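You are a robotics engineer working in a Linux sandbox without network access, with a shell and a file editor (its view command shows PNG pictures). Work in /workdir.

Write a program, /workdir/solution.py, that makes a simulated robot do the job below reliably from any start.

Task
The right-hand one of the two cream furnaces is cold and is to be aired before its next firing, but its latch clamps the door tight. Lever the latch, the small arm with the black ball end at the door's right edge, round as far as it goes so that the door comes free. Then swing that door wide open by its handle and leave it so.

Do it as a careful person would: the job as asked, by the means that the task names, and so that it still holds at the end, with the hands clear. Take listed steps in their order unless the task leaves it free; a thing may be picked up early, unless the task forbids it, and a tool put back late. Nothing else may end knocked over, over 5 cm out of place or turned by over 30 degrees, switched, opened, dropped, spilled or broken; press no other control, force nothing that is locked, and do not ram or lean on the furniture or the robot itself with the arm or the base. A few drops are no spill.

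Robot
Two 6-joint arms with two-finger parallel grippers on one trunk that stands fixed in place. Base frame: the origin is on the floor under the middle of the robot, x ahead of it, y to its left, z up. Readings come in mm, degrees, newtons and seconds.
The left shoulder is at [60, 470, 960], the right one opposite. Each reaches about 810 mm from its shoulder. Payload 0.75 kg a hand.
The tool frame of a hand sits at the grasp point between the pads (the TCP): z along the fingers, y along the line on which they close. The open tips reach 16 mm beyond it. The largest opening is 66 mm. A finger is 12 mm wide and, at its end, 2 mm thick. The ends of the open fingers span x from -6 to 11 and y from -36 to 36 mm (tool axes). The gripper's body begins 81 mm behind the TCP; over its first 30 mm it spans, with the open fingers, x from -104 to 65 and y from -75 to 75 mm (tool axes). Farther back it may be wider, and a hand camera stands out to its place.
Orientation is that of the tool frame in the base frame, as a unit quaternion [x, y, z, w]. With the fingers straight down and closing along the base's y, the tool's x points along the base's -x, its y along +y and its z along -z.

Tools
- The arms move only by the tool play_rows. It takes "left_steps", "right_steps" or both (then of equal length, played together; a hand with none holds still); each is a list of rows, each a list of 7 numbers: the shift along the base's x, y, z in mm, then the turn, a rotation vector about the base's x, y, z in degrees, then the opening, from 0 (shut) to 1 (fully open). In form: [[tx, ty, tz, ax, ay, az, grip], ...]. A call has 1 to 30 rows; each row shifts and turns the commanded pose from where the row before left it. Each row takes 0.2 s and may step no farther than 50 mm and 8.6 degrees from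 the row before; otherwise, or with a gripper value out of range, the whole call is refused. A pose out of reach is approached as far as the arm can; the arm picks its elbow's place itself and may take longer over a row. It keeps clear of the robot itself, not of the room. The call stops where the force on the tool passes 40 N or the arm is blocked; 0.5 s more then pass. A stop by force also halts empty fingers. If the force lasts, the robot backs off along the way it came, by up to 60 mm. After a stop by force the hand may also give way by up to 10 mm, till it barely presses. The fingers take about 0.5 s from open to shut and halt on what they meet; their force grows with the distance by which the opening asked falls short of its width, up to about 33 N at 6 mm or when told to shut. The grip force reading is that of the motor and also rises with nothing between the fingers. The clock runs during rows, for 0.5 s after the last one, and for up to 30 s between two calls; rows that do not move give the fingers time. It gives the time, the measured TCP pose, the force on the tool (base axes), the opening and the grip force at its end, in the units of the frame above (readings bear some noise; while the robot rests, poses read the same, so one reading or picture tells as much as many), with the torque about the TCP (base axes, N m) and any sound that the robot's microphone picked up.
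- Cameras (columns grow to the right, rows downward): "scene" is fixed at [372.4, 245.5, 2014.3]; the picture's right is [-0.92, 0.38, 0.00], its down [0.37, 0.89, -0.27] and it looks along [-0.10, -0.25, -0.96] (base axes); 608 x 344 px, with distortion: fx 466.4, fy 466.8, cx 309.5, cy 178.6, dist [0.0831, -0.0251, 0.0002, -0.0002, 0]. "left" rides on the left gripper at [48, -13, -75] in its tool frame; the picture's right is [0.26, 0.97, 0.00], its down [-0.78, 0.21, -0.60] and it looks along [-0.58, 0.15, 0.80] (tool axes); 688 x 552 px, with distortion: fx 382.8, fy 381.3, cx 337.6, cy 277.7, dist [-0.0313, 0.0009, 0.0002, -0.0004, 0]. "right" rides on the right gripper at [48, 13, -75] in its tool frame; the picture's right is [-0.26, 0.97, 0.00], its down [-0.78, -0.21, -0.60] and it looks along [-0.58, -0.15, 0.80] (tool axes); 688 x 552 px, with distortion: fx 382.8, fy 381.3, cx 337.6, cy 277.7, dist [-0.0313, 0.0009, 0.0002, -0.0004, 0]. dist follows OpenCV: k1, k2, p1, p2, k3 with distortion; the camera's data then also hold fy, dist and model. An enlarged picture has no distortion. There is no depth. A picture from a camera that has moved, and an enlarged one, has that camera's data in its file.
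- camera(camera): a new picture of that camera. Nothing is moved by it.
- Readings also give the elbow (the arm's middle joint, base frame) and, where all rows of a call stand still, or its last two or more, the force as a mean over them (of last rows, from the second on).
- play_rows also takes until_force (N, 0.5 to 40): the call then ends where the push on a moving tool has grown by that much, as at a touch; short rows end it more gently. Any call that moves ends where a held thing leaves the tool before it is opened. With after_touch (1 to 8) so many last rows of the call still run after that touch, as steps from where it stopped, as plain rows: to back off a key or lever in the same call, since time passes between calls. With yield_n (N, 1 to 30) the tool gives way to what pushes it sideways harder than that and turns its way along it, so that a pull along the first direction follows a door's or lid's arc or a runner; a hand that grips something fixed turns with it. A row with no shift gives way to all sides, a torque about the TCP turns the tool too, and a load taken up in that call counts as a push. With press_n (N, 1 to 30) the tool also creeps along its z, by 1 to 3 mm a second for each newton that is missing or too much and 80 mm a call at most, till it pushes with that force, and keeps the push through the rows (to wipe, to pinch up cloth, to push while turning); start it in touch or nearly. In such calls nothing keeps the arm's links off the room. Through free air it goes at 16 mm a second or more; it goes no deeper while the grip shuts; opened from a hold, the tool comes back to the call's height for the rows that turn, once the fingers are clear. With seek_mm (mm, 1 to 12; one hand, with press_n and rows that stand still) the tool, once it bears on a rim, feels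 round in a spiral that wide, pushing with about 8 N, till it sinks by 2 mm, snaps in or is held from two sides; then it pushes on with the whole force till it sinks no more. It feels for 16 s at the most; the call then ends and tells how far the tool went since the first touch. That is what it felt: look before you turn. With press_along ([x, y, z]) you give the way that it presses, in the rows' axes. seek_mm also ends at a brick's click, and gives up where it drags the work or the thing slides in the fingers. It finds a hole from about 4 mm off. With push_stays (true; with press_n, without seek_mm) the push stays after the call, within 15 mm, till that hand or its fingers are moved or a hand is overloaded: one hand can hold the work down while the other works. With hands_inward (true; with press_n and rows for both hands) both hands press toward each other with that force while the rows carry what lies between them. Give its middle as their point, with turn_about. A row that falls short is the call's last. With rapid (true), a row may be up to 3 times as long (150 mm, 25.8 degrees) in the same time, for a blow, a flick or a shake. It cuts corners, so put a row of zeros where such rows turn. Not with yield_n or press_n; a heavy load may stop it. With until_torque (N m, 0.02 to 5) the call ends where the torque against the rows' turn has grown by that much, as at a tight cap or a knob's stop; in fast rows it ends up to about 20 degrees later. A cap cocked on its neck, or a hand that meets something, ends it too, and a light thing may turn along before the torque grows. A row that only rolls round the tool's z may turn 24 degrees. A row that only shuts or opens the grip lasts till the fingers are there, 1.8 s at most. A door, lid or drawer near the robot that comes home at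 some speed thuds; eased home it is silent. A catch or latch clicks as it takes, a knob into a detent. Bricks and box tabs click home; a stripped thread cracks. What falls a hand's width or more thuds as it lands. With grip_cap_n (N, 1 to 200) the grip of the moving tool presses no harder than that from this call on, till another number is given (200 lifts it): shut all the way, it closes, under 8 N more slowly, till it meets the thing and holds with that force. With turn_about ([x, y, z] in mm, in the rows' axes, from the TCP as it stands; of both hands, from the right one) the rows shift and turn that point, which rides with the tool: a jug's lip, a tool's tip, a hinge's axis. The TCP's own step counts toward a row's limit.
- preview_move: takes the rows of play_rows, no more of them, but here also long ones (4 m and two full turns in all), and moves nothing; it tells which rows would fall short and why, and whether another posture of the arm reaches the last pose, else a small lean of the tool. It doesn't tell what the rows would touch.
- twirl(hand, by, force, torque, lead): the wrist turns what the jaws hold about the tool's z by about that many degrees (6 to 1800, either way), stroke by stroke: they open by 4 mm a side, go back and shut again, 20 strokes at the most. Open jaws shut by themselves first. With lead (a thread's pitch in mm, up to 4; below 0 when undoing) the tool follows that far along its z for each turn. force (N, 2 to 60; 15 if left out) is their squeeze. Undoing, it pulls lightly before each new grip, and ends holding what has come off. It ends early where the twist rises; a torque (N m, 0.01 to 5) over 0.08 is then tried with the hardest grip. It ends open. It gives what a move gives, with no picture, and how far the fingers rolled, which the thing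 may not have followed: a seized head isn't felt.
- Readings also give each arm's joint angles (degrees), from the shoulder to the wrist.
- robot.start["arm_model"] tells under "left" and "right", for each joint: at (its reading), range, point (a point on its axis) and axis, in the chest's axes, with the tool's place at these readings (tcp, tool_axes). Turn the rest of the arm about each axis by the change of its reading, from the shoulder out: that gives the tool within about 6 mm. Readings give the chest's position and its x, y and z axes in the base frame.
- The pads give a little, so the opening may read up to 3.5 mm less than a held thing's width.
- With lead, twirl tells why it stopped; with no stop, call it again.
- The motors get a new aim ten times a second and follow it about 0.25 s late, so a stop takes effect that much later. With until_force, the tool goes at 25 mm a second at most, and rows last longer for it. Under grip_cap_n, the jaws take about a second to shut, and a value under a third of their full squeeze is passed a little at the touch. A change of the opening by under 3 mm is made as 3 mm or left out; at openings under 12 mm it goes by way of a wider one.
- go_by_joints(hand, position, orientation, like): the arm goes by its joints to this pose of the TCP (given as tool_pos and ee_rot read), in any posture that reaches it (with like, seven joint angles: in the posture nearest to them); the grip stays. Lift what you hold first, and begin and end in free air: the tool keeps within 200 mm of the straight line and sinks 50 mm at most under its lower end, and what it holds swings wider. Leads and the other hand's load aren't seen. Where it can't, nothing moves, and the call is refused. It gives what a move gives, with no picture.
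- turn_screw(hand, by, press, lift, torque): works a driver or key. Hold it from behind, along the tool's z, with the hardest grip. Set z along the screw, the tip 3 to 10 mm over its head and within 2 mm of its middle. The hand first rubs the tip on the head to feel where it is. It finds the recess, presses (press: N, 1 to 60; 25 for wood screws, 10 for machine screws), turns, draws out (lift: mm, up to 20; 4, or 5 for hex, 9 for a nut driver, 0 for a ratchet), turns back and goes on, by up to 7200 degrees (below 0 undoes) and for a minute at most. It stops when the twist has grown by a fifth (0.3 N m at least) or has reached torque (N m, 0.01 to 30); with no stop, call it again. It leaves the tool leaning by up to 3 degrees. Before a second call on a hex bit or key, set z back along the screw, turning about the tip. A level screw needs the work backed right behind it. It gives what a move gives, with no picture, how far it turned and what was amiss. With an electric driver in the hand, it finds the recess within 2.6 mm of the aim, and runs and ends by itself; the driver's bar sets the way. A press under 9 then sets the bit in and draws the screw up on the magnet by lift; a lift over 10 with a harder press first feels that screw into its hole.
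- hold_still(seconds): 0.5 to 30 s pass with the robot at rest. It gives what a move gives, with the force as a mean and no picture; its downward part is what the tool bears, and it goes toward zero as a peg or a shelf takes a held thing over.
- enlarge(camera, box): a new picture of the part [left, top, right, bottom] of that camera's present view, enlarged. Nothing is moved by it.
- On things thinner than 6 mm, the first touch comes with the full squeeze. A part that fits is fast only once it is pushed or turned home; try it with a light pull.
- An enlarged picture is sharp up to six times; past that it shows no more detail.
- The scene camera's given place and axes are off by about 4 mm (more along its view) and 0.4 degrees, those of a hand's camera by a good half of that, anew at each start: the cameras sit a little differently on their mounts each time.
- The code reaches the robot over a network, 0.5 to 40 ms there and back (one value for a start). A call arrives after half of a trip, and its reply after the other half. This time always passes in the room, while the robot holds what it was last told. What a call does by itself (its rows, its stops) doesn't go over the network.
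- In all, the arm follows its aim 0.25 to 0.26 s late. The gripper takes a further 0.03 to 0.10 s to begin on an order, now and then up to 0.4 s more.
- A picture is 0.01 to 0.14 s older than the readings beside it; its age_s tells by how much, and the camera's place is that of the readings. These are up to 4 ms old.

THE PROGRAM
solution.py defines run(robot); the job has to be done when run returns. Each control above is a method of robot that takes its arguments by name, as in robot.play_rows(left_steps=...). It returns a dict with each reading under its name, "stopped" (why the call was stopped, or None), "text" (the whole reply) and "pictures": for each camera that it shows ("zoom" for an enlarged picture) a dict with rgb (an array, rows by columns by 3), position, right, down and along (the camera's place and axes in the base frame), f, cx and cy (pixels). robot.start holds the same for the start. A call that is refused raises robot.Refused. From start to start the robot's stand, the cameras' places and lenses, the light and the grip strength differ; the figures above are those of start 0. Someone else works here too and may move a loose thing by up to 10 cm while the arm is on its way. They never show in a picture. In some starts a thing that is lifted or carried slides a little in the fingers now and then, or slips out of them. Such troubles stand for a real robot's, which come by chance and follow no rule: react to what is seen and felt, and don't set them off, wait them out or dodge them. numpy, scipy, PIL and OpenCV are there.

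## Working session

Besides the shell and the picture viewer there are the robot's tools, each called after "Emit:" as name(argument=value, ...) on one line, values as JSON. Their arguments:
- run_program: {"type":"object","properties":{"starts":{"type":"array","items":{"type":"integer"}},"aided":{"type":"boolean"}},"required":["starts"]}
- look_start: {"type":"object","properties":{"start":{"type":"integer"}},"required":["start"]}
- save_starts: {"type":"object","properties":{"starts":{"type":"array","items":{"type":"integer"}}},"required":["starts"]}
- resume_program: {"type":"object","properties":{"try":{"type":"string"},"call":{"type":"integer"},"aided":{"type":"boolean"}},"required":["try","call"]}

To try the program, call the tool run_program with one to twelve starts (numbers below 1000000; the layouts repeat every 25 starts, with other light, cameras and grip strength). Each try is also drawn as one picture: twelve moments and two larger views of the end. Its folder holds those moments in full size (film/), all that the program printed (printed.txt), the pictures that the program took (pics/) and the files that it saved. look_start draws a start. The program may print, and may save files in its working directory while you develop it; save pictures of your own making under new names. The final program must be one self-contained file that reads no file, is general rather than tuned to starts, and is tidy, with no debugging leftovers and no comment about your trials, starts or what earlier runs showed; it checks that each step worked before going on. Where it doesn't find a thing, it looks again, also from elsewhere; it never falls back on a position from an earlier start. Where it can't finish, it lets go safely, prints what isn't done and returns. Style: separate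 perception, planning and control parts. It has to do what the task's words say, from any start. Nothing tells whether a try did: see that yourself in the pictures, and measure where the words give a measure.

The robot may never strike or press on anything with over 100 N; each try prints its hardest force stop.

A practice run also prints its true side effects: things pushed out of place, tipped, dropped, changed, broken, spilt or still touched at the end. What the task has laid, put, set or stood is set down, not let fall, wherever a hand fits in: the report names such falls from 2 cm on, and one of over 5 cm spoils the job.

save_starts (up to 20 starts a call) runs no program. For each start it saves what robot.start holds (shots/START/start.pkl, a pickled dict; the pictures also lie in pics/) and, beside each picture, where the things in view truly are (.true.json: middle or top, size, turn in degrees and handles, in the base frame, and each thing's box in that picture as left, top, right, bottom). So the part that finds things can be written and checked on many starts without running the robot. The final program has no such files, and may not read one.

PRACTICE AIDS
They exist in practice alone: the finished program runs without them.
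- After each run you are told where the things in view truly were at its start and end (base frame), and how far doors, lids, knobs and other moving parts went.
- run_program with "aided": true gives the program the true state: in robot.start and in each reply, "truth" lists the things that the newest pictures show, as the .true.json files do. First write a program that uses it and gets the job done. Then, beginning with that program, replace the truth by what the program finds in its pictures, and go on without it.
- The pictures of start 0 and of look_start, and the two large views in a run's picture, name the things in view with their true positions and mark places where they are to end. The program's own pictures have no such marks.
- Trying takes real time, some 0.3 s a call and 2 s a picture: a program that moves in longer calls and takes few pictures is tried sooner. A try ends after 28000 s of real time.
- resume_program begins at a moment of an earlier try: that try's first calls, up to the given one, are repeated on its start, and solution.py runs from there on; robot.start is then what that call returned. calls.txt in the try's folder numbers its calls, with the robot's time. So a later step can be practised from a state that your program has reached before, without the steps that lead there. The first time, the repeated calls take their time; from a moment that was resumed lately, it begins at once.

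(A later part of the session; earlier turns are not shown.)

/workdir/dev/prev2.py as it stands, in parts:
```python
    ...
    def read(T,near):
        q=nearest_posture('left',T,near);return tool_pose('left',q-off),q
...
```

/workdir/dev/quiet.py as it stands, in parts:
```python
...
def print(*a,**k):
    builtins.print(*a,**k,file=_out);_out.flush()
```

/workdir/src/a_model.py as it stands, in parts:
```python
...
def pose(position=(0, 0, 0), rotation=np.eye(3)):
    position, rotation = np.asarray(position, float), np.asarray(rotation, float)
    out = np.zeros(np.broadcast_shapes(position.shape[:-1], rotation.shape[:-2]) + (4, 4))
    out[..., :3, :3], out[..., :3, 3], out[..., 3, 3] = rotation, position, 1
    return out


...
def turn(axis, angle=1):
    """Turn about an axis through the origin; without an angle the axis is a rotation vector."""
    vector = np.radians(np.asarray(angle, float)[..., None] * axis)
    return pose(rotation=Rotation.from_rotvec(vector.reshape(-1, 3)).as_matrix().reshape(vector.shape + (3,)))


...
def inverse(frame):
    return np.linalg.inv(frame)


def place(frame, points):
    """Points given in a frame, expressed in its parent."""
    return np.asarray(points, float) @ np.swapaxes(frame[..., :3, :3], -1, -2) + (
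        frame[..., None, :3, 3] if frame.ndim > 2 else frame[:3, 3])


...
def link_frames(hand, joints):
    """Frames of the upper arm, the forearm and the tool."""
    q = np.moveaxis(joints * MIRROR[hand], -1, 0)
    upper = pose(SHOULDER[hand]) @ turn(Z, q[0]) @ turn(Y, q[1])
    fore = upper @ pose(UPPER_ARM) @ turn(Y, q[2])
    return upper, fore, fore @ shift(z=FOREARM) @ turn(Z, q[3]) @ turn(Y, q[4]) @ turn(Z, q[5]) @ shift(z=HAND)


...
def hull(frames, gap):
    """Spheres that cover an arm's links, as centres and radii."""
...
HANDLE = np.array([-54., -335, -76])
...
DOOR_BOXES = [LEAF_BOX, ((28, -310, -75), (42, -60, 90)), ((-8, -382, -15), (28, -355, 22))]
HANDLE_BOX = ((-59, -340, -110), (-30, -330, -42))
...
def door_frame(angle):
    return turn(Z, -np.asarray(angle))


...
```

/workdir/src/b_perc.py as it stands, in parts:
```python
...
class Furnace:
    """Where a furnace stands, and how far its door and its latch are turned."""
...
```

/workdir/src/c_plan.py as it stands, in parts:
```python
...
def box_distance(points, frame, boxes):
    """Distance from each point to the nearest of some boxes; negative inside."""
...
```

```bash
cd /workdir && cat src/b_perc.py; cat dev/worth.py; cat dev/hooks.py
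```

```text
# ----------------------------------------------------------------------------- perception

DIRECTIONS = 12
LABEL_CHANNEL = DIRECTIONS
SURE_MATCH, FAIR_MATCH = 0.68, 0.55
KNOWN = 0.01
BODY, DOOR, LABEL, BALL = ALL_PARTS = range(4)
DOOR_PARTS = (DOOR, LABEL)
LABEL_FACE = [(-30, -108.3, -112), (-30, -24.2, -112), (-30, -24.2, -35.8), (-30, -108.3, -35.8)]
DOOR_FACE = [(-26.5, -354.5, -113), (-26.5, -18, -113), (-26.5, -18, 129), (-26.5, -354.5, 129)]
DOOR_BACK = [(27, -18, -113), (27, -355.5, -113), (27, -355.5, 127.5), (27, -18, 127.5)]
BODY_FRONT = [(33.3, y, z) for y, z in ((-412.2, 211.8), (-412.2, -183.6), (-399.6, -277), (-352.2, -277),
                                        (-327.7, -183.6), (-52.7, -183.6), (-28.3, -277), (19.1, -277),
                                        (31.9, -183.6), (31.9, 211.8), (-412.2, 211.8))]
LATCH_BLOCK = [(9, -413.3, -33), (9, -386.4, -33), (9, -386.4, 52), (9, -413.3, 52), (9, -413.3, -33)]


def samples(lines, spacing):
    """Points along polylines, with the line's direction at each."""
    points, along = [], []
    for line in lines:
        for a, b in zip(np.array(line[:-1], float), np.array(line[1:], float)):
            count = max(2, int(np.linalg.norm(b - a) / spacing))
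            points += list(a + np.outer((np.arange(count) + 0.5) / count, b - a))
            along += [unit(b - a)] * count
    return np.array(points), np.array(along)


def hidden(eye, points, box):
    """Whether a box stands between the eye and each point."""
    low, high = np.array(box[0]) + 7, np.array(box[1]) - 7
    ends = (np.stack([low, high])[:, None] - eye) / (points - eye + 1e-9)
    enter, leave = ends.min(0).max(1), ends.max(0).min(1)
    return (enter < leave) & (enter < 1) & (leave > 0)


class Picture:
    """A hand camera's picture, with maps of the distance to its edges."""

    def __init__(self, data, read_tool, tool, gap):
        axes = Rotation.from_matrix(np.array([data["right"], data["down"], data["along"]]).T).as_matrix()
        self.mount = inverse(read_tool) @ pose(data["position"], axes)
        self.camera, self.tool = tool @ self.mount, tool
        self.focal, self.centre = np.array([data["f"], data.get("fy", data["f"])]), np.array([data["cx"], data["cy"]])
        matrix = np.array([[self.focal[0], 0, self.centre[0]], [0, self.focal[1], self.centre[1]], [0, 0, 1]])
        self.rgb = cv2.undistort(np.ascontiguousarray(data["rgb"]), matrix, np.array(data.get("dist", np.zeros(5)), float))
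        self.grey = cv2.GaussianBlur(self.rgb.astype(np.float32).mean(2), (0, 0), 0.8)
        self.free = self.beside_fingers(gap)
        self.maps = None

    def project(self, points):
        """Pixels of points given in the camera's frame."""
        return points[..., :2] / np.maximum(points[..., 2:], 1e-3) * self.focal + self.centre

    def rays(self, pixels):
        return unit(np.concatenate([(pixels - self.centre) / self.focal, np.ones(pixels.shape[:-1] + (1,))], -1))

    def beside_fingers(self, gap):
        free = np.zeros(self.grey.shape, np.uint8)
        free[6:-6, 6:-6] = 1
        for side in (-1, 1):
            corners = [(x, side * (gap / 2 + y), z) for xs, ys, z in (((-7, 11), (0, 4), 17), ((-22, 14), (0, 46), -62))
                       for x in xs for y in ys]
            outline = self.project(place(inverse(self.mount), corners))
            cv2.fillConvexPoly(free, cv2.convexHull(outline.round().astype(np.int32)), 0)
        return cv2.erode(free, np.ones((9, 9), np.uint8)) > 0

    def shows(self, points):
        """Whether points given in the camera's frame fall in the picture, beside the fingers."""
        pixels = np.clip(self.project(points), 0, np.array(self.grey.shape[::-1]) - 1).astype(int)
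        return self.free[pixels[..., 1], pixels[..., 0]]

    def edges(self):
        """For each direction, where a straight edge of that direction runs."""
        rows, columns = np.mgrid[-16:17, -16:17]
        angles = np.arange(DIRECTIONS) * np.pi / DIRECTIONS
        strengths = []
        for angle in angles:
            along = columns * np.cos(angle) + rows * np.sin(angle)
            across = rows * np.cos(angle) - columns * np.sin(angle)
            kernel = across * np.exp(-across ** 2 / 4 - along ** 2 / 90)
            strengths.append(np.abs(cv2.filter2D(self.grey, -1, kernel / np.abs(kernel).sum())))
        strongest = np.max(strengths, 0)
        floor = np.maximum(5.5 * np.median(np.array(strengths)[:, self.free]), 0.65 * strongest)
        found = []
        for angle, strength in zip(angles, strengths):
            step = (int(round(np.cos(angle))), -int(round(np.sin(angle))))
            crest = (strength >= np.roll(strength, step, (0, 1))) & (strength >= np.roll(strength, np.negative(step), (0, 1)))
            found.append(crest & (strength > floor) & self.free)
        return found

    def label_outline(self):
        red, green, blue = cv2.GaussianBlur(self.rgb.astype(np.float32), (0, 0), 1).transpose(2, 0, 1) + 4
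        yellow = ((blue < 0.58 * green) & (green > 0.68 * red) & (green < 1.1 * red) & (green > 35)).astype(np.uint8)
        contours = cv2.findContours(yellow, cv2.RETR_EXTERNAL, cv2.CHAIN_APPROX_SIMPLE)[0]
        hulls = [cv2.convexHull(contour) for contour in contours if cv2.contourArea(contour) > 150]
        return cv2.polylines(np.zeros_like(yellow), hulls, True, 1) > 0

    def distances(self, pixels, channels):
        """Distance from each pixel to the nearest edge of its channel; NaN where nothing can be seen."""
        if self.maps is None:
            self.maps = np.array([cv2.distanceTransform((~mask).astype(np.uint8), cv2.DIST_L2, 3)
                                  for mask in self.edges() + [self.label_outline()]])
            self.maps[:, ~self.free] = np.nan
        pixels = np.clip(pixels + 0.5, 0, np.array(self.grey.shape[::-1]) - 1).astype(int)
        return self.maps[channels, pixels[..., 1], pixels[..., 0]]


def measure_ball(picture, centre, spread=0.4):
    """Fit the ball's outline near a guess in the camera's frame: its centre and the share of the outline found."""
    random = np.random.default_rng(0)
    around = np.linspace(0, 2 * np.pi, 72, endpoint=False)[:, None, None]
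    for width in (spread, 0.2):
        axis, size = unit(centre), np.arcsin(min(BALL_RADIUS / np.linalg.norm(centre), 0.6))
        side = unit(np.cross(axis, Y))
        cone = size * np.linspace(1 - width, 1 + width, 61)[:, None]
        rays = axis * np.cos(cone) + (np.cos(around) * side + np.sin(around) * np.cross(axis, side)) * np.sin(cone)
        levels = map_coordinates(picture.grey, picture.project(rays).transpose(2, 0, 1)[::-1], order=1, mode="nearest")
        rim = rays[np.arange(len(rays)), np.gradient(levels, axis=1).argmax(1)]
        triples = rim[random.random((200, len(rim))).argsort(1)[:, :3]]
        normals = unit(np.cross(triples[:, 1] - triples[:, 0], triples[:, 2] - triples[:, 0]))
        angles = np.arccos(np.clip(np.abs(normals @ rim.T), 0, 1))
        own = np.arccos(np.clip(np.abs((normals * triples[:, 0]).sum(1)), 0, 1))
        agree = np.abs(angles - own[:, None]) < max(0.8 / picture.focal[0], 0.025 * size)
        agree = agree[agree.sum(1).argmax()]
        plane = np.linalg.lstsq(rim[agree], np.ones(agree.sum()), rcond=None)[0]
        centre = unit(plane) * BALL_RADIUS / np.sqrt(max(1 - 1 / (plane @ plane), 1e-6))
    return centre, agree.mean()


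def darkness(picture, radius):
    """How much darker a disc of that radius is than its surroundings, at each pixel."""
    reach = int(1.5 * radius)
    distance = np.hypot(*np.mgrid[-reach:reach + 1, -reach:reach + 1]) / radius
    ring, disc = (distance > 1.1) & (distance < 1.45), distance < 0.9
    return cv2.filter2D(np.log(picture.grey + 10), -1, ring / ring.sum() - disc / disc.sum())


def find_ball(picture, guess):
    """The ball's place near where it is expected, or None."""
    centre = place(inverse(picture.camera), guess)
    radius = BALL_RADIUS / np.linalg.norm(centre) * picture.focal[0]
    rows, columns = np.indices(picture.grey.shape)
    column, row = picture.project(centre)
    score = np.where(np.hypot(columns - column, rows - row) < 1.8 * radius + 15, darkness(picture, radius), -np.inf)
    pixel = np.array(np.unravel_index(score.argmax(), score.shape)[::-1], float)
    found, share = measure_ball(picture, picture.rays(pixel) * np.linalg.norm(centre))
    return place(picture.camera, found) if share > 0.5 and np.linalg.norm(found - centre) < 45 else None


def all_balls(picture):
    """Places of all dark round things that could be a latch's ball."""
    balls = []
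    for radius in (8, 11, 15, 20, 27, 36, 48):
        score = darkness(picture, radius)
        peaks = (score >= cv2.dilate(score, np.ones((2 * radius + 1,) * 2, np.uint8))) & (score > 0.5) & picture.free
        for pixel in np.argwhere(peaks)[:, ::-1].astype(float):
            centre, share = measure_ball(picture, picture.rays(pixel) * BALL_RADIUS / radius * picture.focal[0])
            ball = place(picture.camera, centre)
            if share > 0.55 and np.linalg.norm(centre) < 900 and all(np.linalg.norm(ball - b) > 60 for b in balls):
                balls.append(ball)
    return balls


class Furnace:
    """Where a furnace stands, and how far its door and its latch are turned."""

    def __init__(self, frame, door=0.0, latch=0.0, match=0.0):
        self.frame, self.door, self.latch, self.match = frame, door, latch, match

    def ball(self):
        return place(self.frame, ball_at(self.latch))

    def outline(self, eye):
        """The edges seen from a place: points, directions, weights and the part that each belongs to."""
        eye = place(inverse(self.frame), eye)
        door = door_frame(self.door)
        bar, upright = samples([[HANDLE - 24 * Z, HANDLE + 24 * Z]], 6)
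        rim = 4 * unit(np.cross(HANDLE - place(inverse(door), eye), Z))
        sight = unit(ball_at(self.latch) - eye)
        spokes = turn(sight, np.arange(0, 360, 20.0))[:, :3, :3] @ unit(np.cross(sight, Z))
        groups = [(*samples([BODY_FRONT], 14), 1, BODY), (*samples([LATCH_BLOCK], 10), 1, BODY),
                  (*samples([DOOR_FACE + DOOR_FACE[:1], DOOR_BACK], 10), 1, DOOR),
                  (*samples([[DOOR_FACE[0], DOOR_BACK[1]], [DOOR_FACE[3], DOOR_BACK[2]]], 10), 1, DOOR),
                  (bar + rim, upright, 1.5, DOOR), (bar - rim, upright, 1.5, DOOR),
                  (*samples([LABEL_FACE + LABEL_FACE[:1]], 12), 2, LABEL),
                  (ball_at(self.latch) + BALL_RADIUS * spokes, np.cross(sight, spokes), 2, BALL)]
        points, along = (np.concatenate([group[i] for group in groups]) for i in (0, 1))
        weights, parts = (np.concatenate([np.full(len(group[0]), group[i]) for group in groups]) for i in (2, 3))
        swings = np.isin(parts, DOOR_PARTS)
        points[swings], along[swings] = place(door, points[swings]), place(door, along[swings])
        seen = ~hidden(place(inverse(door), eye), place(inverse(door), points), LEAF_BOX)
        seen &= ~hidden(eye, points, BODY_BOX)
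        return points[seen], along[seen], weights[seen], parts[seen]


def fit_furnace(picture, guess, pivot, doubt, count=700, rounds=22):
    """Fit the furnace's edges to a picture by a narrowing random search round a guess.

    doubt gives the guess's standard errors: shift (3), turn about the pivot (3), door and latch.
    """
    random, doubt = np.random.default_rng(0), np.array(doubt, float)
    to_camera = inverse(picture.camera)

    def frames(change):
        return pose(pivot + change[..., :3]) @ turn(change[..., 3:6]) @ pose(-pivot) @ guess.frame

    def furnace(change):
        return Furnace(frames(change), guess.door + change[6], guess.latch + change[7])

    def misses(middle, changes):
        now = furnace(middle)
        points, along, weights, parts = now.outline(picture.camera[:3, 3])
        ends = picture.project(place(to_camera @ now.frame, np.stack([points, points + along])))
        slope = np.arctan2(*(ends[1] - ends[0]).T[::-1])
        channels = np.where(parts == LABEL, LABEL_CHANNEL, np.round(slope / np.pi * DIRECTIONS).astype(int) % DIRECTIONS)
        body = to_camera @ frames(changes)
        door = body @ door_frame(changes[:, 6] - middle[6])
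        ball = body @ pose(ball_at(guess.latch + changes[:, 7]) - ball_at(now.latch))
        seen = np.concatenate([place(frame, points[parts == part]) for part, frame in zip(ALL_PARTS, (body, door, door, ball))], 1)
        return picture.distances(picture.project(seen), channels), weights

    def costs(middle, trials, reach):
        distances, weights = misses(middle * doubt, trials * doubt)
        return np.nan_to_num(distances / (distances + reach), nan=0.55) @ weights + 0.7 * (trials ** 2).sum(1)

    middle, spread = np.zeros(8), np.eye(8)
    for reach in np.geomspace(20, 2, rounds):
        trials = random.multivariate_normal(middle, spread, count)
        best = trials[costs(middle, trials, reach).argsort()[:count // 12]]
        spread = 0.75 * (best - middle).T @ (best - middle) / len(best) + 0.25 * spread
        middle = best.mean(0)
    found = furnace(middle * doubt)
    distances, weights = misses(middle * doubt, (middle * doubt)[None])
    found.match = (distances[0] < 2.5) @ weights / max(np.isfinite(distances[0]) @ weights, 80)
    return found


def furnaces_in(picture):
    """All furnaces with a shut door that a picture shows."""
    found = []
    for ball in all_balls(picture):
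        if 900 < ball[2] < 1250:
            guess = Furnace(pose(ball - ball_at(0)))
            found.append(fit_furnace(picture, guess, ball, (12, 12, 12, 3, 3, 6, KNOWN, KNOWN)))
    return [furnace for furnace in found if furnace.match > SURE_MATCH]


class Survey:
    """Works out the furnace's place and the errors of the joint readings from all sightings together."""

    OFFSET_DOUBT = np.array([1.5, 0.7, 0.7, 2, 1.5, 4])

    def __init__(self):
        self.forget()

    def forget(self):
        self.sightings = []
        self.offsets = {"left": np.zeros(6), "right": np.zeros(6)}
        self.frame = None

    def add(self, hand, read_joints, furnace_from_tool):
        self.sightings.append((hand, read_joints, furnace_from_tool))
        first = tool_pose(hand, read_joints) @ furnace_from_tool
        origin = pose(first[:3, 3]) if self.frame is None else self.frame

        def unpack(values):
            return {"left": values[:6], "right": values[6:12]}, origin @ pose(values[12:15]) @ turn(Z, values[15])

        def errors(values):
            offsets, frame = unpack(values)
            out = [values[:6] / self.OFFSET_DOUBT, values[6:12] / self.OFFSET_DOUBT]
            for side, joints, seen in self.sightings:
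                error = seen @ inverse(frame) @ tool_pose(side, joints + offsets[side])
                out += [error[:3, 3] / 3.5, turn_of(error) / 0.5]
            return np.concatenate(out)

        start = np.concatenate([self.offsets["left"], self.offsets["right"], np.zeros(4)])
        self.offsets, self.frame = unpack(least_squares(errors, start, loss="soft_l1", f_scale=1.5).x)

    def count(self, hand):
        return sum(side == hand for side, _, _ in self.sightings)
import glob,re,sys,numpy as np
src=''.join(open(f).read() for f in sorted(glob.glob('src/[a-e]_*.py')))
cases=[]
for d in sorted(glob.glob('runs/039_*')+glob.glob('runs/040_*')):
    l=[l for l in open(d+'/out.txt') if l.startswith('<< pull_door')][0]
    b=[np.array(x.replace(',',' ').split(),float) for x in re.findall(r'\[([^]]*)\]',l)]
    cases.append((d[5:],b[0],b[1][2],b[2]))
B=lambda t,k,p: t.replace("distance[:, FINGER_ENDS] += 8","distance[:, FINGER_ENDS] += 8; distance[:, GRIPPER_BODY] += %d"%k).replace('30, 40, 55)','30, 40, %d)'%p)
cases=[c for c in cases if c[1][0]<450]
for name,s0 in (('111',src.replace('- 107]','- 111]')),('111 b3 56',B(src.replace('- 107]','- 111]'),3,56)),('111 b4 57',B(src.replace('- 107]','- 111]'),4,57))):
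    ns={};exec(s0,ns)
    out=[]
    for d,pos,yaw,off in cases:
        F=ns['Furnace'](ns['pose'](pos)@ns['turn'](ns['Z'],yaw),27.6,120);t=d[-2:]+':'
        for _ in range(3):
            s=ns['plan_swing'](ns['Room']('left',F,ns['REST'],off,[]),110)
            if s is None: break
            t+=f' {s.angles[-1]:.1f}/p{s.pitch:.0f}s{s.slants[-1]:.0f}';F.door=s.angles[-1]
        out.append(t)
    print(name,' | '.join(out),flush=True)


# ---- development hooks
import pickle as _pk, time as _tm
Furnace.handle=lambda s: place(s.frame@door_frame(s.door),HANDLE)
np.set_printoptions(precision=1,suppress=True,linewidth=250)
_out=open('out.txt','w');_S=dict(n=0,tag='')
def dbg(*a): print(*a,file=_out);_out.flush()
def _truth(r):
    T={t['name']:t for t in r.get('truth',[])}
    return 'L',T.get('right furnace latch',{}).get('now'),'D',T.get('right furnace door',{}).get('now')
_acc=Arm.accept
def _accept(s,r,c):
    ok=_acc(s,r,c);h=s.hand
    dbg(' ',h[0],_S['tag'],'t',r['clock'],'p',s.tool[:3,3],'lag',c[:3,3]-s.read_tool[:3,3],'F',r[h+'_contact_force'],'gap',s.gap,'q',s.read_joints.round(),*_truth(r),'STOP '+r['stopped'][:150] if r['stopped'] else '');_S['tag']=''
    if 'short' in r['text']: dbg('     TEXT STOP',[l[:160] for l in r['text'].split('\n') if 'short' in l][:2])
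    return ok
Arm.accept=_accept
_push=Arm.push
def _p(s,t,f,*a):
    _S['tag']='push%.1f'%np.linalg.norm(f);return _push(s,t,f,*a)
Arm.push=_p
_fit=fit_furnace
def fit_furnace(P,guess,pivot,doubt,*a,**k):
    F=_fit(P,guess,pivot,doubt,*a,**k)
    if F.match>0.55 or doubt[0]!=12 or doubt[5]!=6:
        _S['n']+=1;n=_S['n']
        dbg('FIT',n,'match %.2f door %.1f latch %.1f'%(F.match,F.door,F.latch),'guess %.1f %.1f'%(guess.door,guess.latch),'dhandle',F.handle()-guess.handle(),'drot',turn_of(F.frame@inverse(guess.frame)),'at',F.frame[:3,3])
        o=np.clip(P.rgb*1.3,0,255).astype(np.uint8);pts=F.outline(P.camera[:3,3])[0];c=place(inverse(P.camera)@F.frame,pts)
        for p in P.project(c[c[:,2]>5]):
            if np.abs(p).max()<2000: cv2.circle(o,(int(round(p[0]*4)),int(round(p[1]*4))),5,(255,0,0),-1,cv2.LINE_AA,2)
        cv2.putText(o,'%d m%.2f d%.1f l%.1f'%(n,F.match,F.door,F.latch),(10,540),0,.8,(0,255,0),2);cv2.imwrite('fit%02d.jpg'%n,o[...,::-1])
        m=P.maps;P.maps=None;g=P.grey;P.grey=None;_pk.dump((P.__dict__,guess.__dict__,pivot,doubt,F.__dict__),open('fit%02d.pkl'%n,'wb'));P.maps=m;P.grey=g
    return F
_fb=find_ball
def find_ball(P,g):
    b=_fb(P,g);dbg('BALL',None if b is None else place(inverse(P.tool),b),'moved',None if b is None else b-g);return b
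def _wrap(cls,name):
    f=getattr(cls,name)
    def g(s,*a,**k):
        dbg('>>',name,*[x.hand if isinstance(x,Arm) else (x.angles[[0,-1]],x.pitch,x.roll,np.array(x.slants)[[0,-1]]) if isinstance(x,Swing) else x for x in a])
        r=f(s,*a,**k)
        if name in('furnace_is_there','latch_is_round','pull_door','door_is_wide_open'): dbg('<<',name,s.furnace.frame[:3,3],turn_of(s.furnace.frame),s.furnace.door,s.furnace.latch,s.survey.offsets)
        return r
    setattr(cls,name,g)
for _n in ('furnace_is_there','free_latch','take_ball','latch_is_round','take_handle','pull_door','release','rest','look_around','withdraw','door_is_wide_open'): _wrap(Job,_n)

_lg=Arm.let_go
def _letgo(s,*a):
    P=s.picture();_S['n']+=1;cv2.imwrite('fit%02d.jpg'%_S['n'],np.clip(P.rgb*1.4,0,255).astype(np.uint8)[...,::-1]);dbg('HELD',_S['n'])
    if s.gap>20: find_ball(P,s.tool[:3,3])
    return _lg(s,*a)
Arm.let_go=_letgo
```

```bash
cd /workdir && cat runs/046_start58/printed.txt | cut -c1-260 | head -40; ls runs/046_start58; cat dev/prev6.py; grep -n "pull_door\|release\|rest" runs/045_start58/out.txt | cut -c1-330; tail -32 runs/045_start58/out.txt | cut -c1-260
```

```text
0 -45 [ -0. -45.] [98.1] 
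-15 -45 [ -8. -45.] [98.1] 
-15 -55 [-14. -55.] [98.1] 
-21 -53 [-18. -54.] [98.0] stopped (left hand): the arm was blocked (upper arm on something outside); the commanded pose is now the measu
-30 -53 [-19. -54.] [97.9] stopped (left hand): the arm was blocked (upper arm on something outside); the commanded pose is now the measu
-45 -45 [-21. -54.] [97.1] stopped (left hand): the arm was blocked (upper arm on something outside); the commanded pose is now the measu
calls.txt
film
film.png
pics
printed.txt
solution.py
z.png


def run(robot):
    R=robot.start;ims=[]
    def goq(q):
        q=np.array(q,float);T=tool_pose('left',q)
        return robot.go_by_joints(hand='left',position=T[:3,3].tolist(),orientation=Rotation.from_matrix(T[:3,:3]).as_quat().tolist(),like=np.insert(q,2,0).tolist())
    P=robot.camera(camera='scene')['pictures']['scene']
    d=np.array([50,420,990.])-P['position'];u=P['cx']+P['f']*(d@P['right'])/(d@P['along']);v=P['cy']+P['f']*(d@P['down'])/(d@P['along'])
    for q1,q2 in ((0,-45),(-15,-45),(-15,-55),(-21,-53),(-30,-53),(-45,-45)):
        R=goq([q1,q2,80,0,90,0])
        D=[t.get('now') for t in robot.camera(camera='scene').get('truth',[]) if t['name']=='right furnace door']
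        print(q1,q2,np.round(R['left_joint angles'][:2]),D,(R['stopped'] or '')[:110])
        z=robot.enlarge(camera='scene',box=[int(u-55),int(v-50),int(u+55),int(min(v+50,343))])['pictures']['zoom']['rgb'];ims.append(cv2.resize(z,(500,450)))
    cv2.imwrite('z.png',np.vstack([np.hstack(ims[:3]),np.hstack(ims[3:])])[...,::-1])
28:>> rest left
75:>> release 66.0 70.0
87:>> pull_door right 28.0
110:>> release 20.0 45.0
116:>> rest right
125:<< pull_door [ 396.1  300.6 1064.9] [0.  0.  0.9] 27.522976938556365 120.29552280794992 {'left': array([ 0.2,  0.1,  0.4, -2. ,  1.2, -0.5]), 'right': array([ 0.1,  0. ,  0.3,  1.9, -3.3,  3.2])}
126:>> pull_door left 110.0
159:>> release 20.0 45.0
186:>> release 20.0 45.0
199:>> rest right
201:>> rest left
205:>> rest left
214:>> rest right
  l  t 195.6 p [  80.8  417.3 1046.1] lag [4.1 1.7 4.7] F [-3.6, -10.0, -1.9] gap 20.1 q [-21. -53. 138.  22. 122.  39.] L 120.0 D 98.3 STOP stopped in row 3 (left hand): the arm was blocked (upper arm on something outside); the commanded pose is now the measu
  l  t 196.3 p [  80.   416.4 1050.8] lag [0.9 0.9 3.3] F [-3.5, -3.6, -9.0] gap 20.1 q [-21. -53. 137.  22. 122.  40.] L 120.0 D 98.3 
  l  t 197.3 p [  81.   416.8 1051.2] lag [ 2.8  2.  -1.8] F [4.6, -7.6, -0.2] gap 20.1 q [-22. -53. 137.  22. 122.  38.] L 120.0 D 98.3 STOP stopped in row 1 (left hand): the arm was blocked (upper arm on something outside); the commanded pose is now the meas
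  l  t 198.1 p [  80.4  416.7 1056.7] lag [0.8 0.2 2.5] F [-3.7, -6.0, -9.5] gap 20.1 q [-21. -53. 136.  22. 123.  39.] L 120.0 D 98.2 
  l  t 199.2 p [  81.2  417.1 1051.1] lag [ 2.5  1.1 -2.5] F [-1.7, -8.9, 3.0] gap 20.1 q [-22. -53. 137.  22. 122.  39.] L 120.0 D 98.2 STOP stopped in row 2 (left hand): the arm was blocked (upper arm on something outside); the commanded pose is now the meas
  l  t 200.0 p [  79.7  416.9 1056.6] lag [1.6 0.2 2.5] F [-1.7, -5.7, -9.7] gap 20.1 q [-21. -53. 136.  22. 124.  39.] L 120.0 D 98.2 
  l  t 201.3 p [  81.8  417.  1050.7] lag [ 2.7  1.2 -2.1] F [0.6, -8.2, -3.3] gap 20.1 q [-22. -53. 137.  22. 122.  38.] L 120.0 D 98.1 STOP stopped in row 2 (left hand): the arm was blocked (upper arm on something outside); the commanded pose is now the meas
  l  t 202.0 p [  80.6  416.9 1055.8] lag [1.3 0.1 2.9] F [-2.9, -4.9, -9.6] gap 20.1 q [-22. -53. 136.  22. 123.  39.] L 120.0 D 98.1 
>> withdraw
>> rest right
  r  t 202.8 p [ 128.6 -566.8 1130.9] lag [-1.7  1.4  1.1] F [2.8, -6.3, 5.7] gap 65.7 q [-55. -44. 112.  -2. 113.  -3.] L 120.0 D 98.1 
>> rest left
  l  t 204.1 p [ 168.7  498.7 1127.9] lag [3.9 1.4 4.2] F [-6.5, -1.2, -9.2] gap 20.1 q [-16. -45. 113.   2. 109.   1.] L 120.0 D 98.1 
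  l  t 205.8 p [ 170.3  499.6 1129. ] lag [2.3 0.6 3.1] F [-5.1, -3.8, -10.7] gap 66.0 q [-15. -45. 112.   2. 109.   0.] L 120.0 D 98.1 
>> door_is_wide_open
>> rest left
  l  t 206.5 p [ 170.3  499.6 1129. ] lag [2.3 0.6 3.1] F [-5.4, -4.6, -10.3] gap 66.0 q [-15. -45. 112.   2. 109.   0.] L 120.0 D 98.1 
>> look_around right (1, 2)
  r  t 208.2 p [ 178.5 -595.3 1140. ] lag [ 3.1 -1.6  3.5] F [-5.9, 2.3, -6.7] gap 65.7 q [-24. -38. 109. -22. 108.  -3.] L 120.0 D 98.1 
  r  t 209.6 p [ 275.3 -570.2 1170.9] lag [3.2 0.2 4.8] F [-7.5, -0.1, -7.7] gap 65.7 q [  8. -30. 106. -43. 102.  -3.] L 120.0 D 98.1 
  r  t 210.9 p [ 357.3 -450.4 1218.5] lag [1.6 1.8 5.6] F [-6.6, -4.4, -7.3] gap 65.7 q [ 40. -23. 102. -64.  96.  -3.] L 120.0 D 98.1 
  r  t 212.3 p [ 338.3 -258.4 1273.5] lag [-0.8  1.8  6.3] F [-3.9, -8.3, -7.0] gap 65.7 q [ 72. -15.  99. -85.  91.  -2.] L 120.0 D 98.1 
  r  t 213.7 p [ 152.7   37.4 1088.1] lag [-2.6  3.2  6.7] F [0.5, -13.3, -1.9] gap 65.7 q [ 98.   9.  98. -78.  58.   3.] L 120.0 D 98.1 
FIT 13 match 0.94 door 98.0 latch 120.3 guess 98.5 120.3 dhandle [-0.  -1.6  1.6] drot [ 0.2 -0.   0. ] at [ 397.   302.1 1066.4]
>> rest right
  r  t 215.5 p [ 315.3 -125.7 1180.3] lag [-0.1 -8.7 10.9] F [2.1, 11.6, 4.0] gap 65.7 q [ 75.  -9.  99. -63.  67.  -2.] L 120.0 D 98.1 
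  r  t 216.7 p [ 342.7 -328.9 1246.8] lag [-3.  -6.1  4.4] F [5.7, 5.8, 6.5] gap 65.7 q [ 52. -30. 100. -47.  76.  -6.] L 120.0 D 98.1 
  r  t 218.0 p [ 334.8 -461.5 1202.2] lag [-3.9 -3.1  3. ] F [7.4, 3.3, 6.2] gap 65.7 q [ 25. -33. 103. -36.  85.  -5.] L 120.0 D 98.1 
  r  t 219.2 p [ 268.5 -551.5 1168.8] lag [-3.7 -0.7  2.2] F [7.7, 0.8, 8.2] gap 65.7 q [ -1. -37. 106. -25.  94.  -4.] L 120.0 D 98.1 
  r  t 220.5 p [ 188.4 -582.3 1144.4] lag [-2.7  1.2  1.8] F [6.3, -2.5, 7.1] gap 65.7 q [-28. -41. 109. -14. 104.  -4.] L 120.0 D 98.1 
  r  t 221.7 p [ 128.7 -567.9 1131.1] lag [-1.7  2.5  0.9] F [3.9, -4.7, 7.2] gap 65.7 q [-55. -44. 112.  -2. 113.  -3.] L 120.0 D 98.1 
<< door_is_wide_open [ 396.1  300.6 1064.9] [0.  0.  0.9] 98.0066726221019 120.29552280794992 {'left': array([ 0.2,  0.1,  0.4, -2. ,  1.2, -0.5]), 'right': array([ 0.1,  0. ,  0.3,  1.9, -3.3,  3.2])}
```

```bash
cd /workdir && cat > /tmp/t1.py <<'E'
import glob,numpy as np
src=''.join(open(f).read() for f in sorted(glob.glob('src/[a-e]_*.py')));exec(src)
np.set_printoptions(precision=1,suppress=True,linewidth=200)
F=Furnace(pose((396.1,300.6,1064.9))@turn(Z,0.9),98.1,120)
for fr in (F.frame, pose((396,295,1066))):
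  for q1,q2,d in ((-8,-45,98.1),(-14,-55,98.1),(-18,-54,98.0),(-19,-54,97.9),(-21,-54,97.1),(-21,-53,98.3)):
    q=np.array([q1+.2,q2+.1,80,0,90,0]);fs=link_frames('left',q);c,r=hull(fs,66)
    leaf=fr@door_frame(d)
    out=[]
    for b in DOOR_BOXES+[HANDLE_BOX]:
        dd=box_distance(c[:12],leaf,[b])-r[:12];out.append((int(dd.argmin()),round(float(dd.min()),1)))
    print(q1,q2,d,out,'handle in upper',place(inverse(fs[0])@leaf,[HANDLE-30*Z,HANDLE+30*Z]).tolist().__repr__()[:0],place(inverse(fs[0])@leaf,[HANDLE-30*Z,HANDLE+30*Z,(-27,-355,-116),(-27,-355,0),(-8,-382,0)]).ravel())
E
python3 /tmp/t1.py; grep -n "right furnace" -r runs/045_start58/printed.txt | head; sed -n 126,199p runs/045_start58/out.txt | cut -c1-200
```

```text
-8 -45 98.1 [(2, 40.0), (0, 107.6), (2, 71.3), (0, 12.6)] handle in upper  [  -0.5  -74.6   -1.1   41.9  -74.6   41.4  -26.2  -95.5   10.4   55.7  -95.5   92.6   33.7 -106.9  114.5]
-14 -55 98.1 [(2, 36.4), (2, 106.3), (2, 71.6), (0, 13.1)] handle in upper  [  -5.2  -74.2    5.4   43.9  -74.2   39.9  -29.6  -92.3   22.9   65.3  -92.3   89.6   46.9 -100.3  115.8]
-18 -54 98.0 [(2, 34.2), (2, 103.7), (4, 68.1), (0, 14.2)] handle in upper  [ -8.5 -74.    9.8  40.  -74.   45.1 -34.  -90.1  27.7  59.8 -90.1  96.1  40.6 -95.9 122.3]
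-19 -54 97.9 [(2, 34.1), (2, 103.4), (4, 67.2), (0, 15.0)] handle in upper  [ -9.4 -74.3  11.1  39.  -74.3  46.4 -35.1 -89.9  29.2  58.7 -89.9  97.6  39.5 -95.2 123.9]
-21 -54 97.1 [(2, 37.5), (2, 106.0), (4, 68.5), (2, 17.9)] handle in upper  [-12.6 -77.5  15.5  35.8 -77.5  50.8 -38.4 -92.5  33.9  55.3 -92.5 102.2  36.  -97.2 128.6]
-21 -53 98.3 [(2, 30.7), (2, 100.0), (4, 61.6), (0, 13.1)] handle in upper  [-10.3 -71.8  11.8  37.5 -71.8  48.  -36.6 -86.2  30.   55.9 -86.2 100.   36.1 -90.1 126.2]
-8 -45 98.1 [(2, 40.4), (0, 108.6), (2, 71.6), (0, 13.1)] handle in upper  [   1.2  -75.3   -1.2   43.6  -75.3   41.3  -24.7  -95.8   10.5   57.2  -95.8   92.6   35.1 -106.6  114.6]
-14 -55 98.1 [(2, 36.8), (2, 107.0), (2, 72.0), (0, 13.5)] handle in upper  [  -3.5  -75.     5.    45.6  -75.    39.5  -28.2  -92.6   22.7   66.7  -92.6   89.4   48.3 -100.2  115.7]
-18 -54 98.0 [(2, 34.6), (2, 104.4), (4, 68.5), (0, 14.6)] handle in upper  [ -6.9 -74.9   9.4  41.6 -74.9  44.8 -32.5 -90.5  27.6  61.2 -90.5  95.9  42.  -95.9 122.3]
-19 -54 97.9 [(2, 34.5), (2, 104.2), (4, 67.5), (0, 15.4)] handle in upper  [ -7.9 -75.2  10.8  40.6 -75.2  46.1 -33.6 -90.3  29.1  60.1 -90.3  97.5  40.9 -95.2 123.9]
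-21 -54 97.1 [(2, 37.8), (2, 106.7), (4, 68.8), (2, 19.2)] handle in upper  [-11.1 -78.4  15.2  37.4 -78.4  50.6 -37.  -92.9  33.8  56.7 -92.9 102.2  37.4 -97.1 128.6]
-21 -53 98.3 [(2, 31.1), (2, 100.8), (4, 62.0), (0, 13.4)] handle in upper  [ -8.7 -72.8  11.6  39.1 -72.8  47.8 -35.2 -86.7  29.9  57.3 -86.7  99.9  37.5 -90.1 126.1]
>> pull_door left 110.0
>> take_handle left (array([27.5, 82.2]), np.float64(40.0), np.float64(0.0), array([ 3., 30.]))
  l  t 127.8 p [ 180.   526.9 1139.6] lag [2.8 0.7 3.6] F [-6.9, -0.9, -10.5] gap 66.0 q [-21. -42. 109.  -1. 109.   5.] L 120.0 D 27.4 
  l  t 129.2 p [ 215.   454.3 1153.2] lag [ 2.9 -1.1  3.6] F [-6.3, 3.1, -8.2] gap 66.0 q [ 13. -37. 104.  -4. 108.  10.] L 120.0 D 27.4 
  l  t 130.6 p [ 202.5  358.9 1165.6] lag [ 1.5 -2.1  3.8] F [-2.8, 5.7, -9.5] gap 66.0 q [ 48. -32.  99.  -8. 108.  14.] L 120.0 D 27.4 
  l  t 131.8 p [ 226.   213.4 1128.7] lag [ 1.  -3.5  4.7] F [-3.0, 10.3, -7.3] gap 66.0 q [ 75. -11.  94. -27.  97.  56.] L 120.0 D 27.4 
  l  t 133.1 p [ 114.    46.5 1073.1] lag [-1.  -3.8  6.5] F [3.3, 14.1, -5.5] gap 66.0 q [103.  10.  88. -47.  86.  97.] L 120.0 D 27.4 
FIT 9 match 0.79 door 26.8 latch 120.3 guess 27.5 120.3 dhandle [ 2.8 -0.5  0.5] drot [-0.1 -0.3 -0.6] at [ 397.6  300.9 1065.9]
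  l  t 135.2 p [ 113.9   45.5 1073. ] lag [-0.9 -2.8  6.6] F [4.4, 15.1, -4.4] gap 44.1 q [103.  10.  88. -48.  86.  97.] L 120.0 D 27.4 
  l  t 136.3 p [ 144.1   45.3 1039.4] lag [ 2.5  2.3 14.6] F [-3.9, -16.0, 2.3] gap 44.1 q [ 98.   5. 101. -50.  69.  92.] L 120.0 D 27.4 
  l  t 137.8 p [ 179.9   36.1 1032.8] lag [ 2.9 -0.2  6.6] F [-1.5, -7.0, 5.2] gap 44.1 q [ 93.   5. 103. -53.  61.  93.] L 120.0 D 27.4 
  l  t 138.5 p [ 181.    35.4 1031.2] lag [ 2.4 -1.7  2.3] F [-1.0, 0.3, 6.0] gap 44.1 q [ 93.   5. 103. -53.  61.  93.] L 120.0 D 27.4 
  l  t 139.3 p [ 181.5   34.9 1022.5] lag [ 1.6 -2.8  6.3] F [-0.1, 14.8, -4.1] gap 44.1 q [ 93.   6. 103. -52.  61.  93.] L 120.0 D 27.4 
  l  t 140.0 p [ 181.5   33.4 1024.8] lag [ 1.  -2.4  6.2] F [1.3, 14.4, -4.8] gap 44.1 q [ 93.   6. 102. -52.  61.  93.] L 120.0 D 27.4 
  l  t 141.1 p [ 196.9   23.7 1012.6] lag [ 2.2 -0.4  2.8] F [-1.8, -1.9, 6.6] gap 44.1 q [ 90.   8. 102. -54.  58.  94.] L 120.0 D 27.4 
  l  t 141.9 p [ 198.2   24.6 1010.4] lag [2.  0.4 2.4] F [-2.8, -2.5, 6.6] gap 44.1 q [ 90.   9. 102. -54.  58.  94.] L 120.0 D 27.4 
  l  t 143.4 p [ 198.6   25.  1009.3] lag [ 1.6 -0.   3.5] F [-1.5, -1.7, 4.4] gap 5.4 q [ 90.   9. 102. -54.  58.  94.] L 120.0 D 27.4 
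  l push3.0 t 144.7 p [ 181.8   37.5 1009.6] lag [-4.8  1.3  3.7] F [1.1, -12.3, 7.3] gap 5.4 q [ 92.   5. 107. -54.  56.  94.] L 120.0 D 31.0 
  l push2.6 t 145.9 p [ 165.5   51.3 1009.4] lag [-3.8  1.3  3.8] F [0.6, -13.1, 7.8] gap 5.4 q [ 94.   2. 112. -55.  55.  94.] L 120.0 D 34.6 
  l push1.9 t 147.0 p [ 151.    65.8 1009.3] lag [-3.7  1.7  3.8] F [0.7, -11.6, 7.8] gap 5.4 q [ 96.  -2. 116. -56.  53.  94.] L 120.0 D 38.1 
  l push1.8 t 148.2 p [ 136.7   81.1 1009.4] lag [-2.7  1.9  3.5] F [-1.3, -12.3, 5.4] gap 5.4 q [ 98.  -6. 121. -56.  52.  93.] L 120.0 D 41.7 
  l push1.3 t 149.3 p [ 123.6   98.4 1009.2] lag [-2.3  0.8  3.6] F [-1.6, -12.7, 4.4] gap 5.4 q [101. -10. 125. -56.  50.  93.] L 120.0 D 45.4 
  l push0.0 t 150.4 p [ 111.5  115.5 1009.1] lag [-1.4  1.7  3.9] F [-2.8, -12.2, 6.0] gap 5.4 q [103. -14. 129. -56.  49.  92.] L 120.0 D 48.9 
  l push0.0 t 151.6 p [ 101.1  132.2 1009.1] lag [-2.   2.8  3.7] F [-1.5, -10.9, 3.9] gap 5.4 q [105. -19. 133. -56.  49.  91.] L 120.0 D 52.3 
  l push1.1 t 152.9 p [  91.5  150.1 1009. ] lag [-1.9  2.6  3.4] F [0.6, -8.1, 1.2] gap 5.4 q [108. -23. 137. -55.  49.  89.] L 120.0 D 55.8 
  l push1.2 t 154.0 p [  82.7  169.3 1009. ] lag [-1.5  1.9  3.2] F [0.5, -12.5, 0.8] gap 5.4 q [110. -28. 140. -54.  49.  87.] L 120.0 D 59.4 
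  l push0.1 t 155.2 p [  75.2  189.6 1008.9] lag [-1.1  1.2  3.5] F [0.2, -13.3, 0.7] gap 5.4 q [115. -32. 143. -54.  53.  88.] L 120.0 D 63.1 
  l push0.0 t 156.3 p [  69.   210.6 1008.6] lag [-0.9  0.8  3.5] F [-1.0, -12.3, 1.3] gap 5.4 q [120. -36. 145. -52.  57.  89.] L 120.0 D 66.9 
  l push0.0 t 157.4 p [  63.8  232.8 1008.4] lag [-0.5  0.2  3.5] F [-2.3, -12.4, 0.2] gap 5.4 q [125. -42. 148. -50.  60.  87.] L 120.0 D 70.8 
  l push0.0 t 158.6 p [  60.2  255.2 1008.2] lag [-0.5  0.3  3.5] F [-1.7, -12.6, -0.1] gap 5.4 q [132. -48. 151. -49.  66.  87.] L 120.0 D 74.7 
  l push0.0 t 159.7 p [  58.2  278.5 1008.3] lag [-0.5 -0.4  3. ] F [8.5, 1.2, 0.1] gap 6.0 q [144. -47. 150. -49.  79.  99.] L 120.0 D 78.5 
  l push0.0 t 161.1 p [  57.2  301.3 1008.2] lag [0.2 0.4 2.7] F [-6.1, -9.3, -0.1] gap 6.6 q [153. -47. 150. -46.  90. 106.] L 120.0 D 82.3 
  l push0.0 t 161.8 p [  57.3  304.  1008.4] lag [-0.1  0.5  2.5] F [-7.6, -11.2, 0.7] gap 6.6 q [154. -48. 151. -46.  90. 107.] L 120.0 D 82.8 
>> release 20.0 45.0
HELD 10
  l push0.0 t 162.6 p [  57.3  304.1 1008.3] lag [-0.  -0.9  1.7] F [-0.1, -4.1, 0.6] gap 6.3 q [154. -48. 151. -46.  90. 106.] L 120.0 D 82.8 
  l  t 164.1 p [  57.3  304.1 1008.3] lag [-0.  -0.9  1.7] F [-1.5, 0.4, 1.4] gap 20.1 q [154. -48. 151. -46.  90. 106.] L 120.0 D 82.8 
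  l  t 165.2 p [  48.3  316.5 1021.3] lag [-2.3 -0.3  3.4] F [10.4, -0.4, -7.9] gap 20.1 q [162. -48. 148. -44.  98. 110.] L 120.0 D 82.8 
  l  t 166.4 p [  35.1  329.7 1037.7] lag [-2.3  0.4  3. ] F [9.8, -0.7, -7.6] gap 20.1 q [170. -46. 144. -42. 104. 113.] L 120.0 D 82.8 
>> take_handle left (array([81.7, 98.3]), np.float64(56.0), np.float64(180.0), array([-18., -30.]))
  l  t 168.4 p [  82.6  368.  1020.8] lag [-1.6 -1.3  3.6] F [-1.6, 1.4, -6.9] gap 20.1 q [140. -50. 142. -27. 104.  98.] L 120.0 D 82.8 
  l  t 169.7 p [  84.5  404.3 1020.3] lag [-0.8 -1.2  4.1] F [-1.4, -0.7, -7.5] gap 20.1 q [111. -56. 139. -12. 104.  83.] L 120.0 D 82.8 
  l  t 171.0 p [  64.5  414.9 1034.6] lag [-0.1 -1.9  4.5] F [-3.1, -2.3, -7.2] gap 20.1 q [ 81. -61. 136.   3. 104.  69.] L 120.0 D 82.8 
  l  t 172.3 p [  49.   397.4 1062.1] lag [ 0.2 -1.8  5.4] F [0.0, -1.7, -6.5] gap 20.1 q [ 50. -66. 133.  19. 104.  52.] L 120.0 D 82.8 
  l  t 173.6 p [  53.5  364.3 1100.9] lag [-0.1 -0.8  4.9] F [4.6, -0.7, -7.1] gap 20.1 q [ 24. -72. 130.  33. 102.  40.] L 120.0 D 82.8 
  l  t 175.2 p [  53.9  364.2 1101.5] lag [-0.9 -0.7  4.4] F [4.0, 0.4, -6.1] gap 66.0 q [ 20. -72. 130.  34. 104.  38.] L 120.0 D 82.8 
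FIT 11 match 0.92 door 82.7 latch 120.3 guess 81.7 120.3 dhandle [ 0.7  4.5 -4.2] drot [ 0.8  0.4 -0.6] at [ 397.1  294.5 1058.3]
  l  t 177.2 p [  53.2  364.1 1101.8] lag [ 0.1 -0.6  4. ] F [2.1, -0.4, -4.7] gap 44.1 q [ 22. -72. 130.  33. 103.  39.] L 120.0 D 82.8 
  l  t 178.6 p [  81.   347.9 1108. ] lag [ 1.7 -1.9  1.5] F [-6.6, 3.9, -3.4] gap 44.1 q [ 20. -68. 130.  35.  97.  89.] L 120.0 D 82.8 
  l  t 179.8 p [  63.1  341.9 1073.8] lag [-0.2 -1.2 -1.2] F [-4.4, 0.4, 3.9] gap 44.1 q [ 42. -68. 136.  30.  89. 128.] L 120.0 D 82.8 
  l  t 181.4 p [  61.2  321.2 1033. ] lag [ 0.5 -3.1 -2.6] F [1.0, 7.6, 7.0] gap 44.1 q [ 62. -65. 143.  23.  74. 142.] L 120.0 D 82.8 
  l  t 182.1 p [  61.   319.5 1031. ] lag [ 0.1 -2.5 -2. ] F [0.5, 6.3, 6.4] gap 44.1 q [ 62. -65. 144.  23.  73. 142.] L 120.0 D 82.8 
  l  t 183.2 p [  58.6  305.6 1011. ] lag [-0.2 -2.2 -2.4] F [-0.5, 6.9, 7.5] gap 43.8 q [ 71. -63. 147.  19.  65. 149.] L 120.0 D 82.4 
  l  t 184.8 p [  54.2  304.7 1009.2] lag [ 4.2 -1.3 -0.6] F [-7.6, 5.5, 4.2] gap 7.5 q [ 72. -62. 147.  20.  65. 150.] L 120.0 D 82.1 
  l push3.0 t 186.1 p [  54.7  328.2 1009.4] lag [0.6 0.7 1.1] F [0.1, -7.8, 5.0] gap 7.8 q [ 58. -68. 148.  26.  74. 135.] L 120.0 D 86.1 
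  l push0.0 t 187.2 p [  56.7  350.9 1009.4] lag [1.1 0.5 1.2] F [1.0, -3.7, 4.5] gap 7.8 q [ 22. -70. 149.  36.  95. 102.] L 120.0 D 90.2 
  l push0.0 t 188.6 p [  60.8  371.4 1009.4] lag [0.4 2.6 0.7] F [-4.2, -5.2, 0.5] gap 8.7 q [ -5. -66. 148.  34. 111.  69.] L 120.0 D 93.8 
  l push0.0 t 189.7 p [  65.9  391.6 1009.3] lag [0.6 2.8 0.7] F [-2.0, -1.1, 0.6] gap 9.3 q [-12. -59. 147.  28. 115.  51.] L 120.0 D 97.4 
  l push0.0 t 190.5 p [  67.7  396.7 1009.3] lag [0.5 2.6 0.7] F [-2.5, -7.4, 0.0] gap 9.6 q [-14. -58. 147.  26. 115.  47.] L 120.0 D 98.3 
  l push3.4 t 191.2 p [  68.   397.5 1009. ] lag [1.  2.7 0.6] F [-6.4, 1.1, 3.8] gap 9.6 q [-14. -58. 147.  26. 115.  47.] L 120.0 D 98.4 
>> release 20.0 45.0
HELD 12
  l  t 193.0 p [  68.7  397.2 1009.3] lag [0.2 3.  0.3] F [2.6, -2.0, 1.1] gap 19.8 q [-15. -58. 147.  26. 115.  46.] L 120.0 D 98.4 
  l  t 194.1 p [  73.8  409.2 1024. ] lag [1.8 1.2 4.5] F [-6.1, -6.1, -8.9] gap 20.1 q [-19. -56. 143.  23. 118.  40.] L 120.0 D 98.4 
  l  t 195.6 p [  80.8  417.3 1046.1] lag [4.1 1.7 4.7] F [-3.6, -10.0, -1.9] gap 20.1 q [-21. -53. 138.  22. 122.  39.] L 120.0 D 98.3 STOP stopped in row 3 (left hand): the arm was blocked (upper ar
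  l  t 196.3 p [  80.   416.4 1050.8] lag [0.9 0.9 3.3] F [-3.5, -3.6, -9.0] gap 20.1 q [-21. -53. 137.  22. 122.  40.] L 120.0 D 98.3 
  l  t 197.3 p [  81.   416.8 1051.2] lag [ 2.8  2.  -1.8] F [4.6, -7.6, -0.2] gap 20.1 q [-22. -53. 137.  22. 122.  38.] L 120.0 D 98.3 STOP stopped in row 1 (left hand): the arm was blocked (upper a
  l  t 198.1 p [  80.4  416.7 1056.7] lag [0.8 0.2 2.5] F [-3.7, -6.0, -9.5] gap 20.1 q [-21. -53. 136.  22. 123.  39.] L 120.0 D 98.2 
  l  t 199.2 p [  81.2  417.1 1051.1] lag [ 2.5  1.1 -2.5] F [-1.7, -8.9, 3.0] gap 20.1 q [-22. -53. 137.  22. 122.  39.] L 120.0 D 98.2 STOP stopped in row 2 (left hand): the arm was blocked (upper a
  l  t 200.0 p [  79.7  416.9 1056.6] lag [1.6 0.2 2.5] F [-1.7, -5.7, -9.7] gap 20.1 q [-21. -53. 136.  22. 124.  39.] L 120.0 D 98.2 
  l  t 201.3 p [  81.8  417.  1050.7] lag [ 2.7  1.2 -2.1] F [0.6, -8.2, -3.3] gap 20.1 q [-22. -53. 137.  22. 122.  38.] L 120.0 D 98.1 STOP stopped in row 2 (left hand): the arm was blocked (upper a
  l  t 202.0 p [  80.6  416.9 1055.8] lag [1.3 0.1 2.9] F [-2.9, -4.9, -9.6] gap 20.1 q [-22. -53. 136.  22. 123.  39.] L 120.0 D 98.1 
>> withdraw
>> rest right
```

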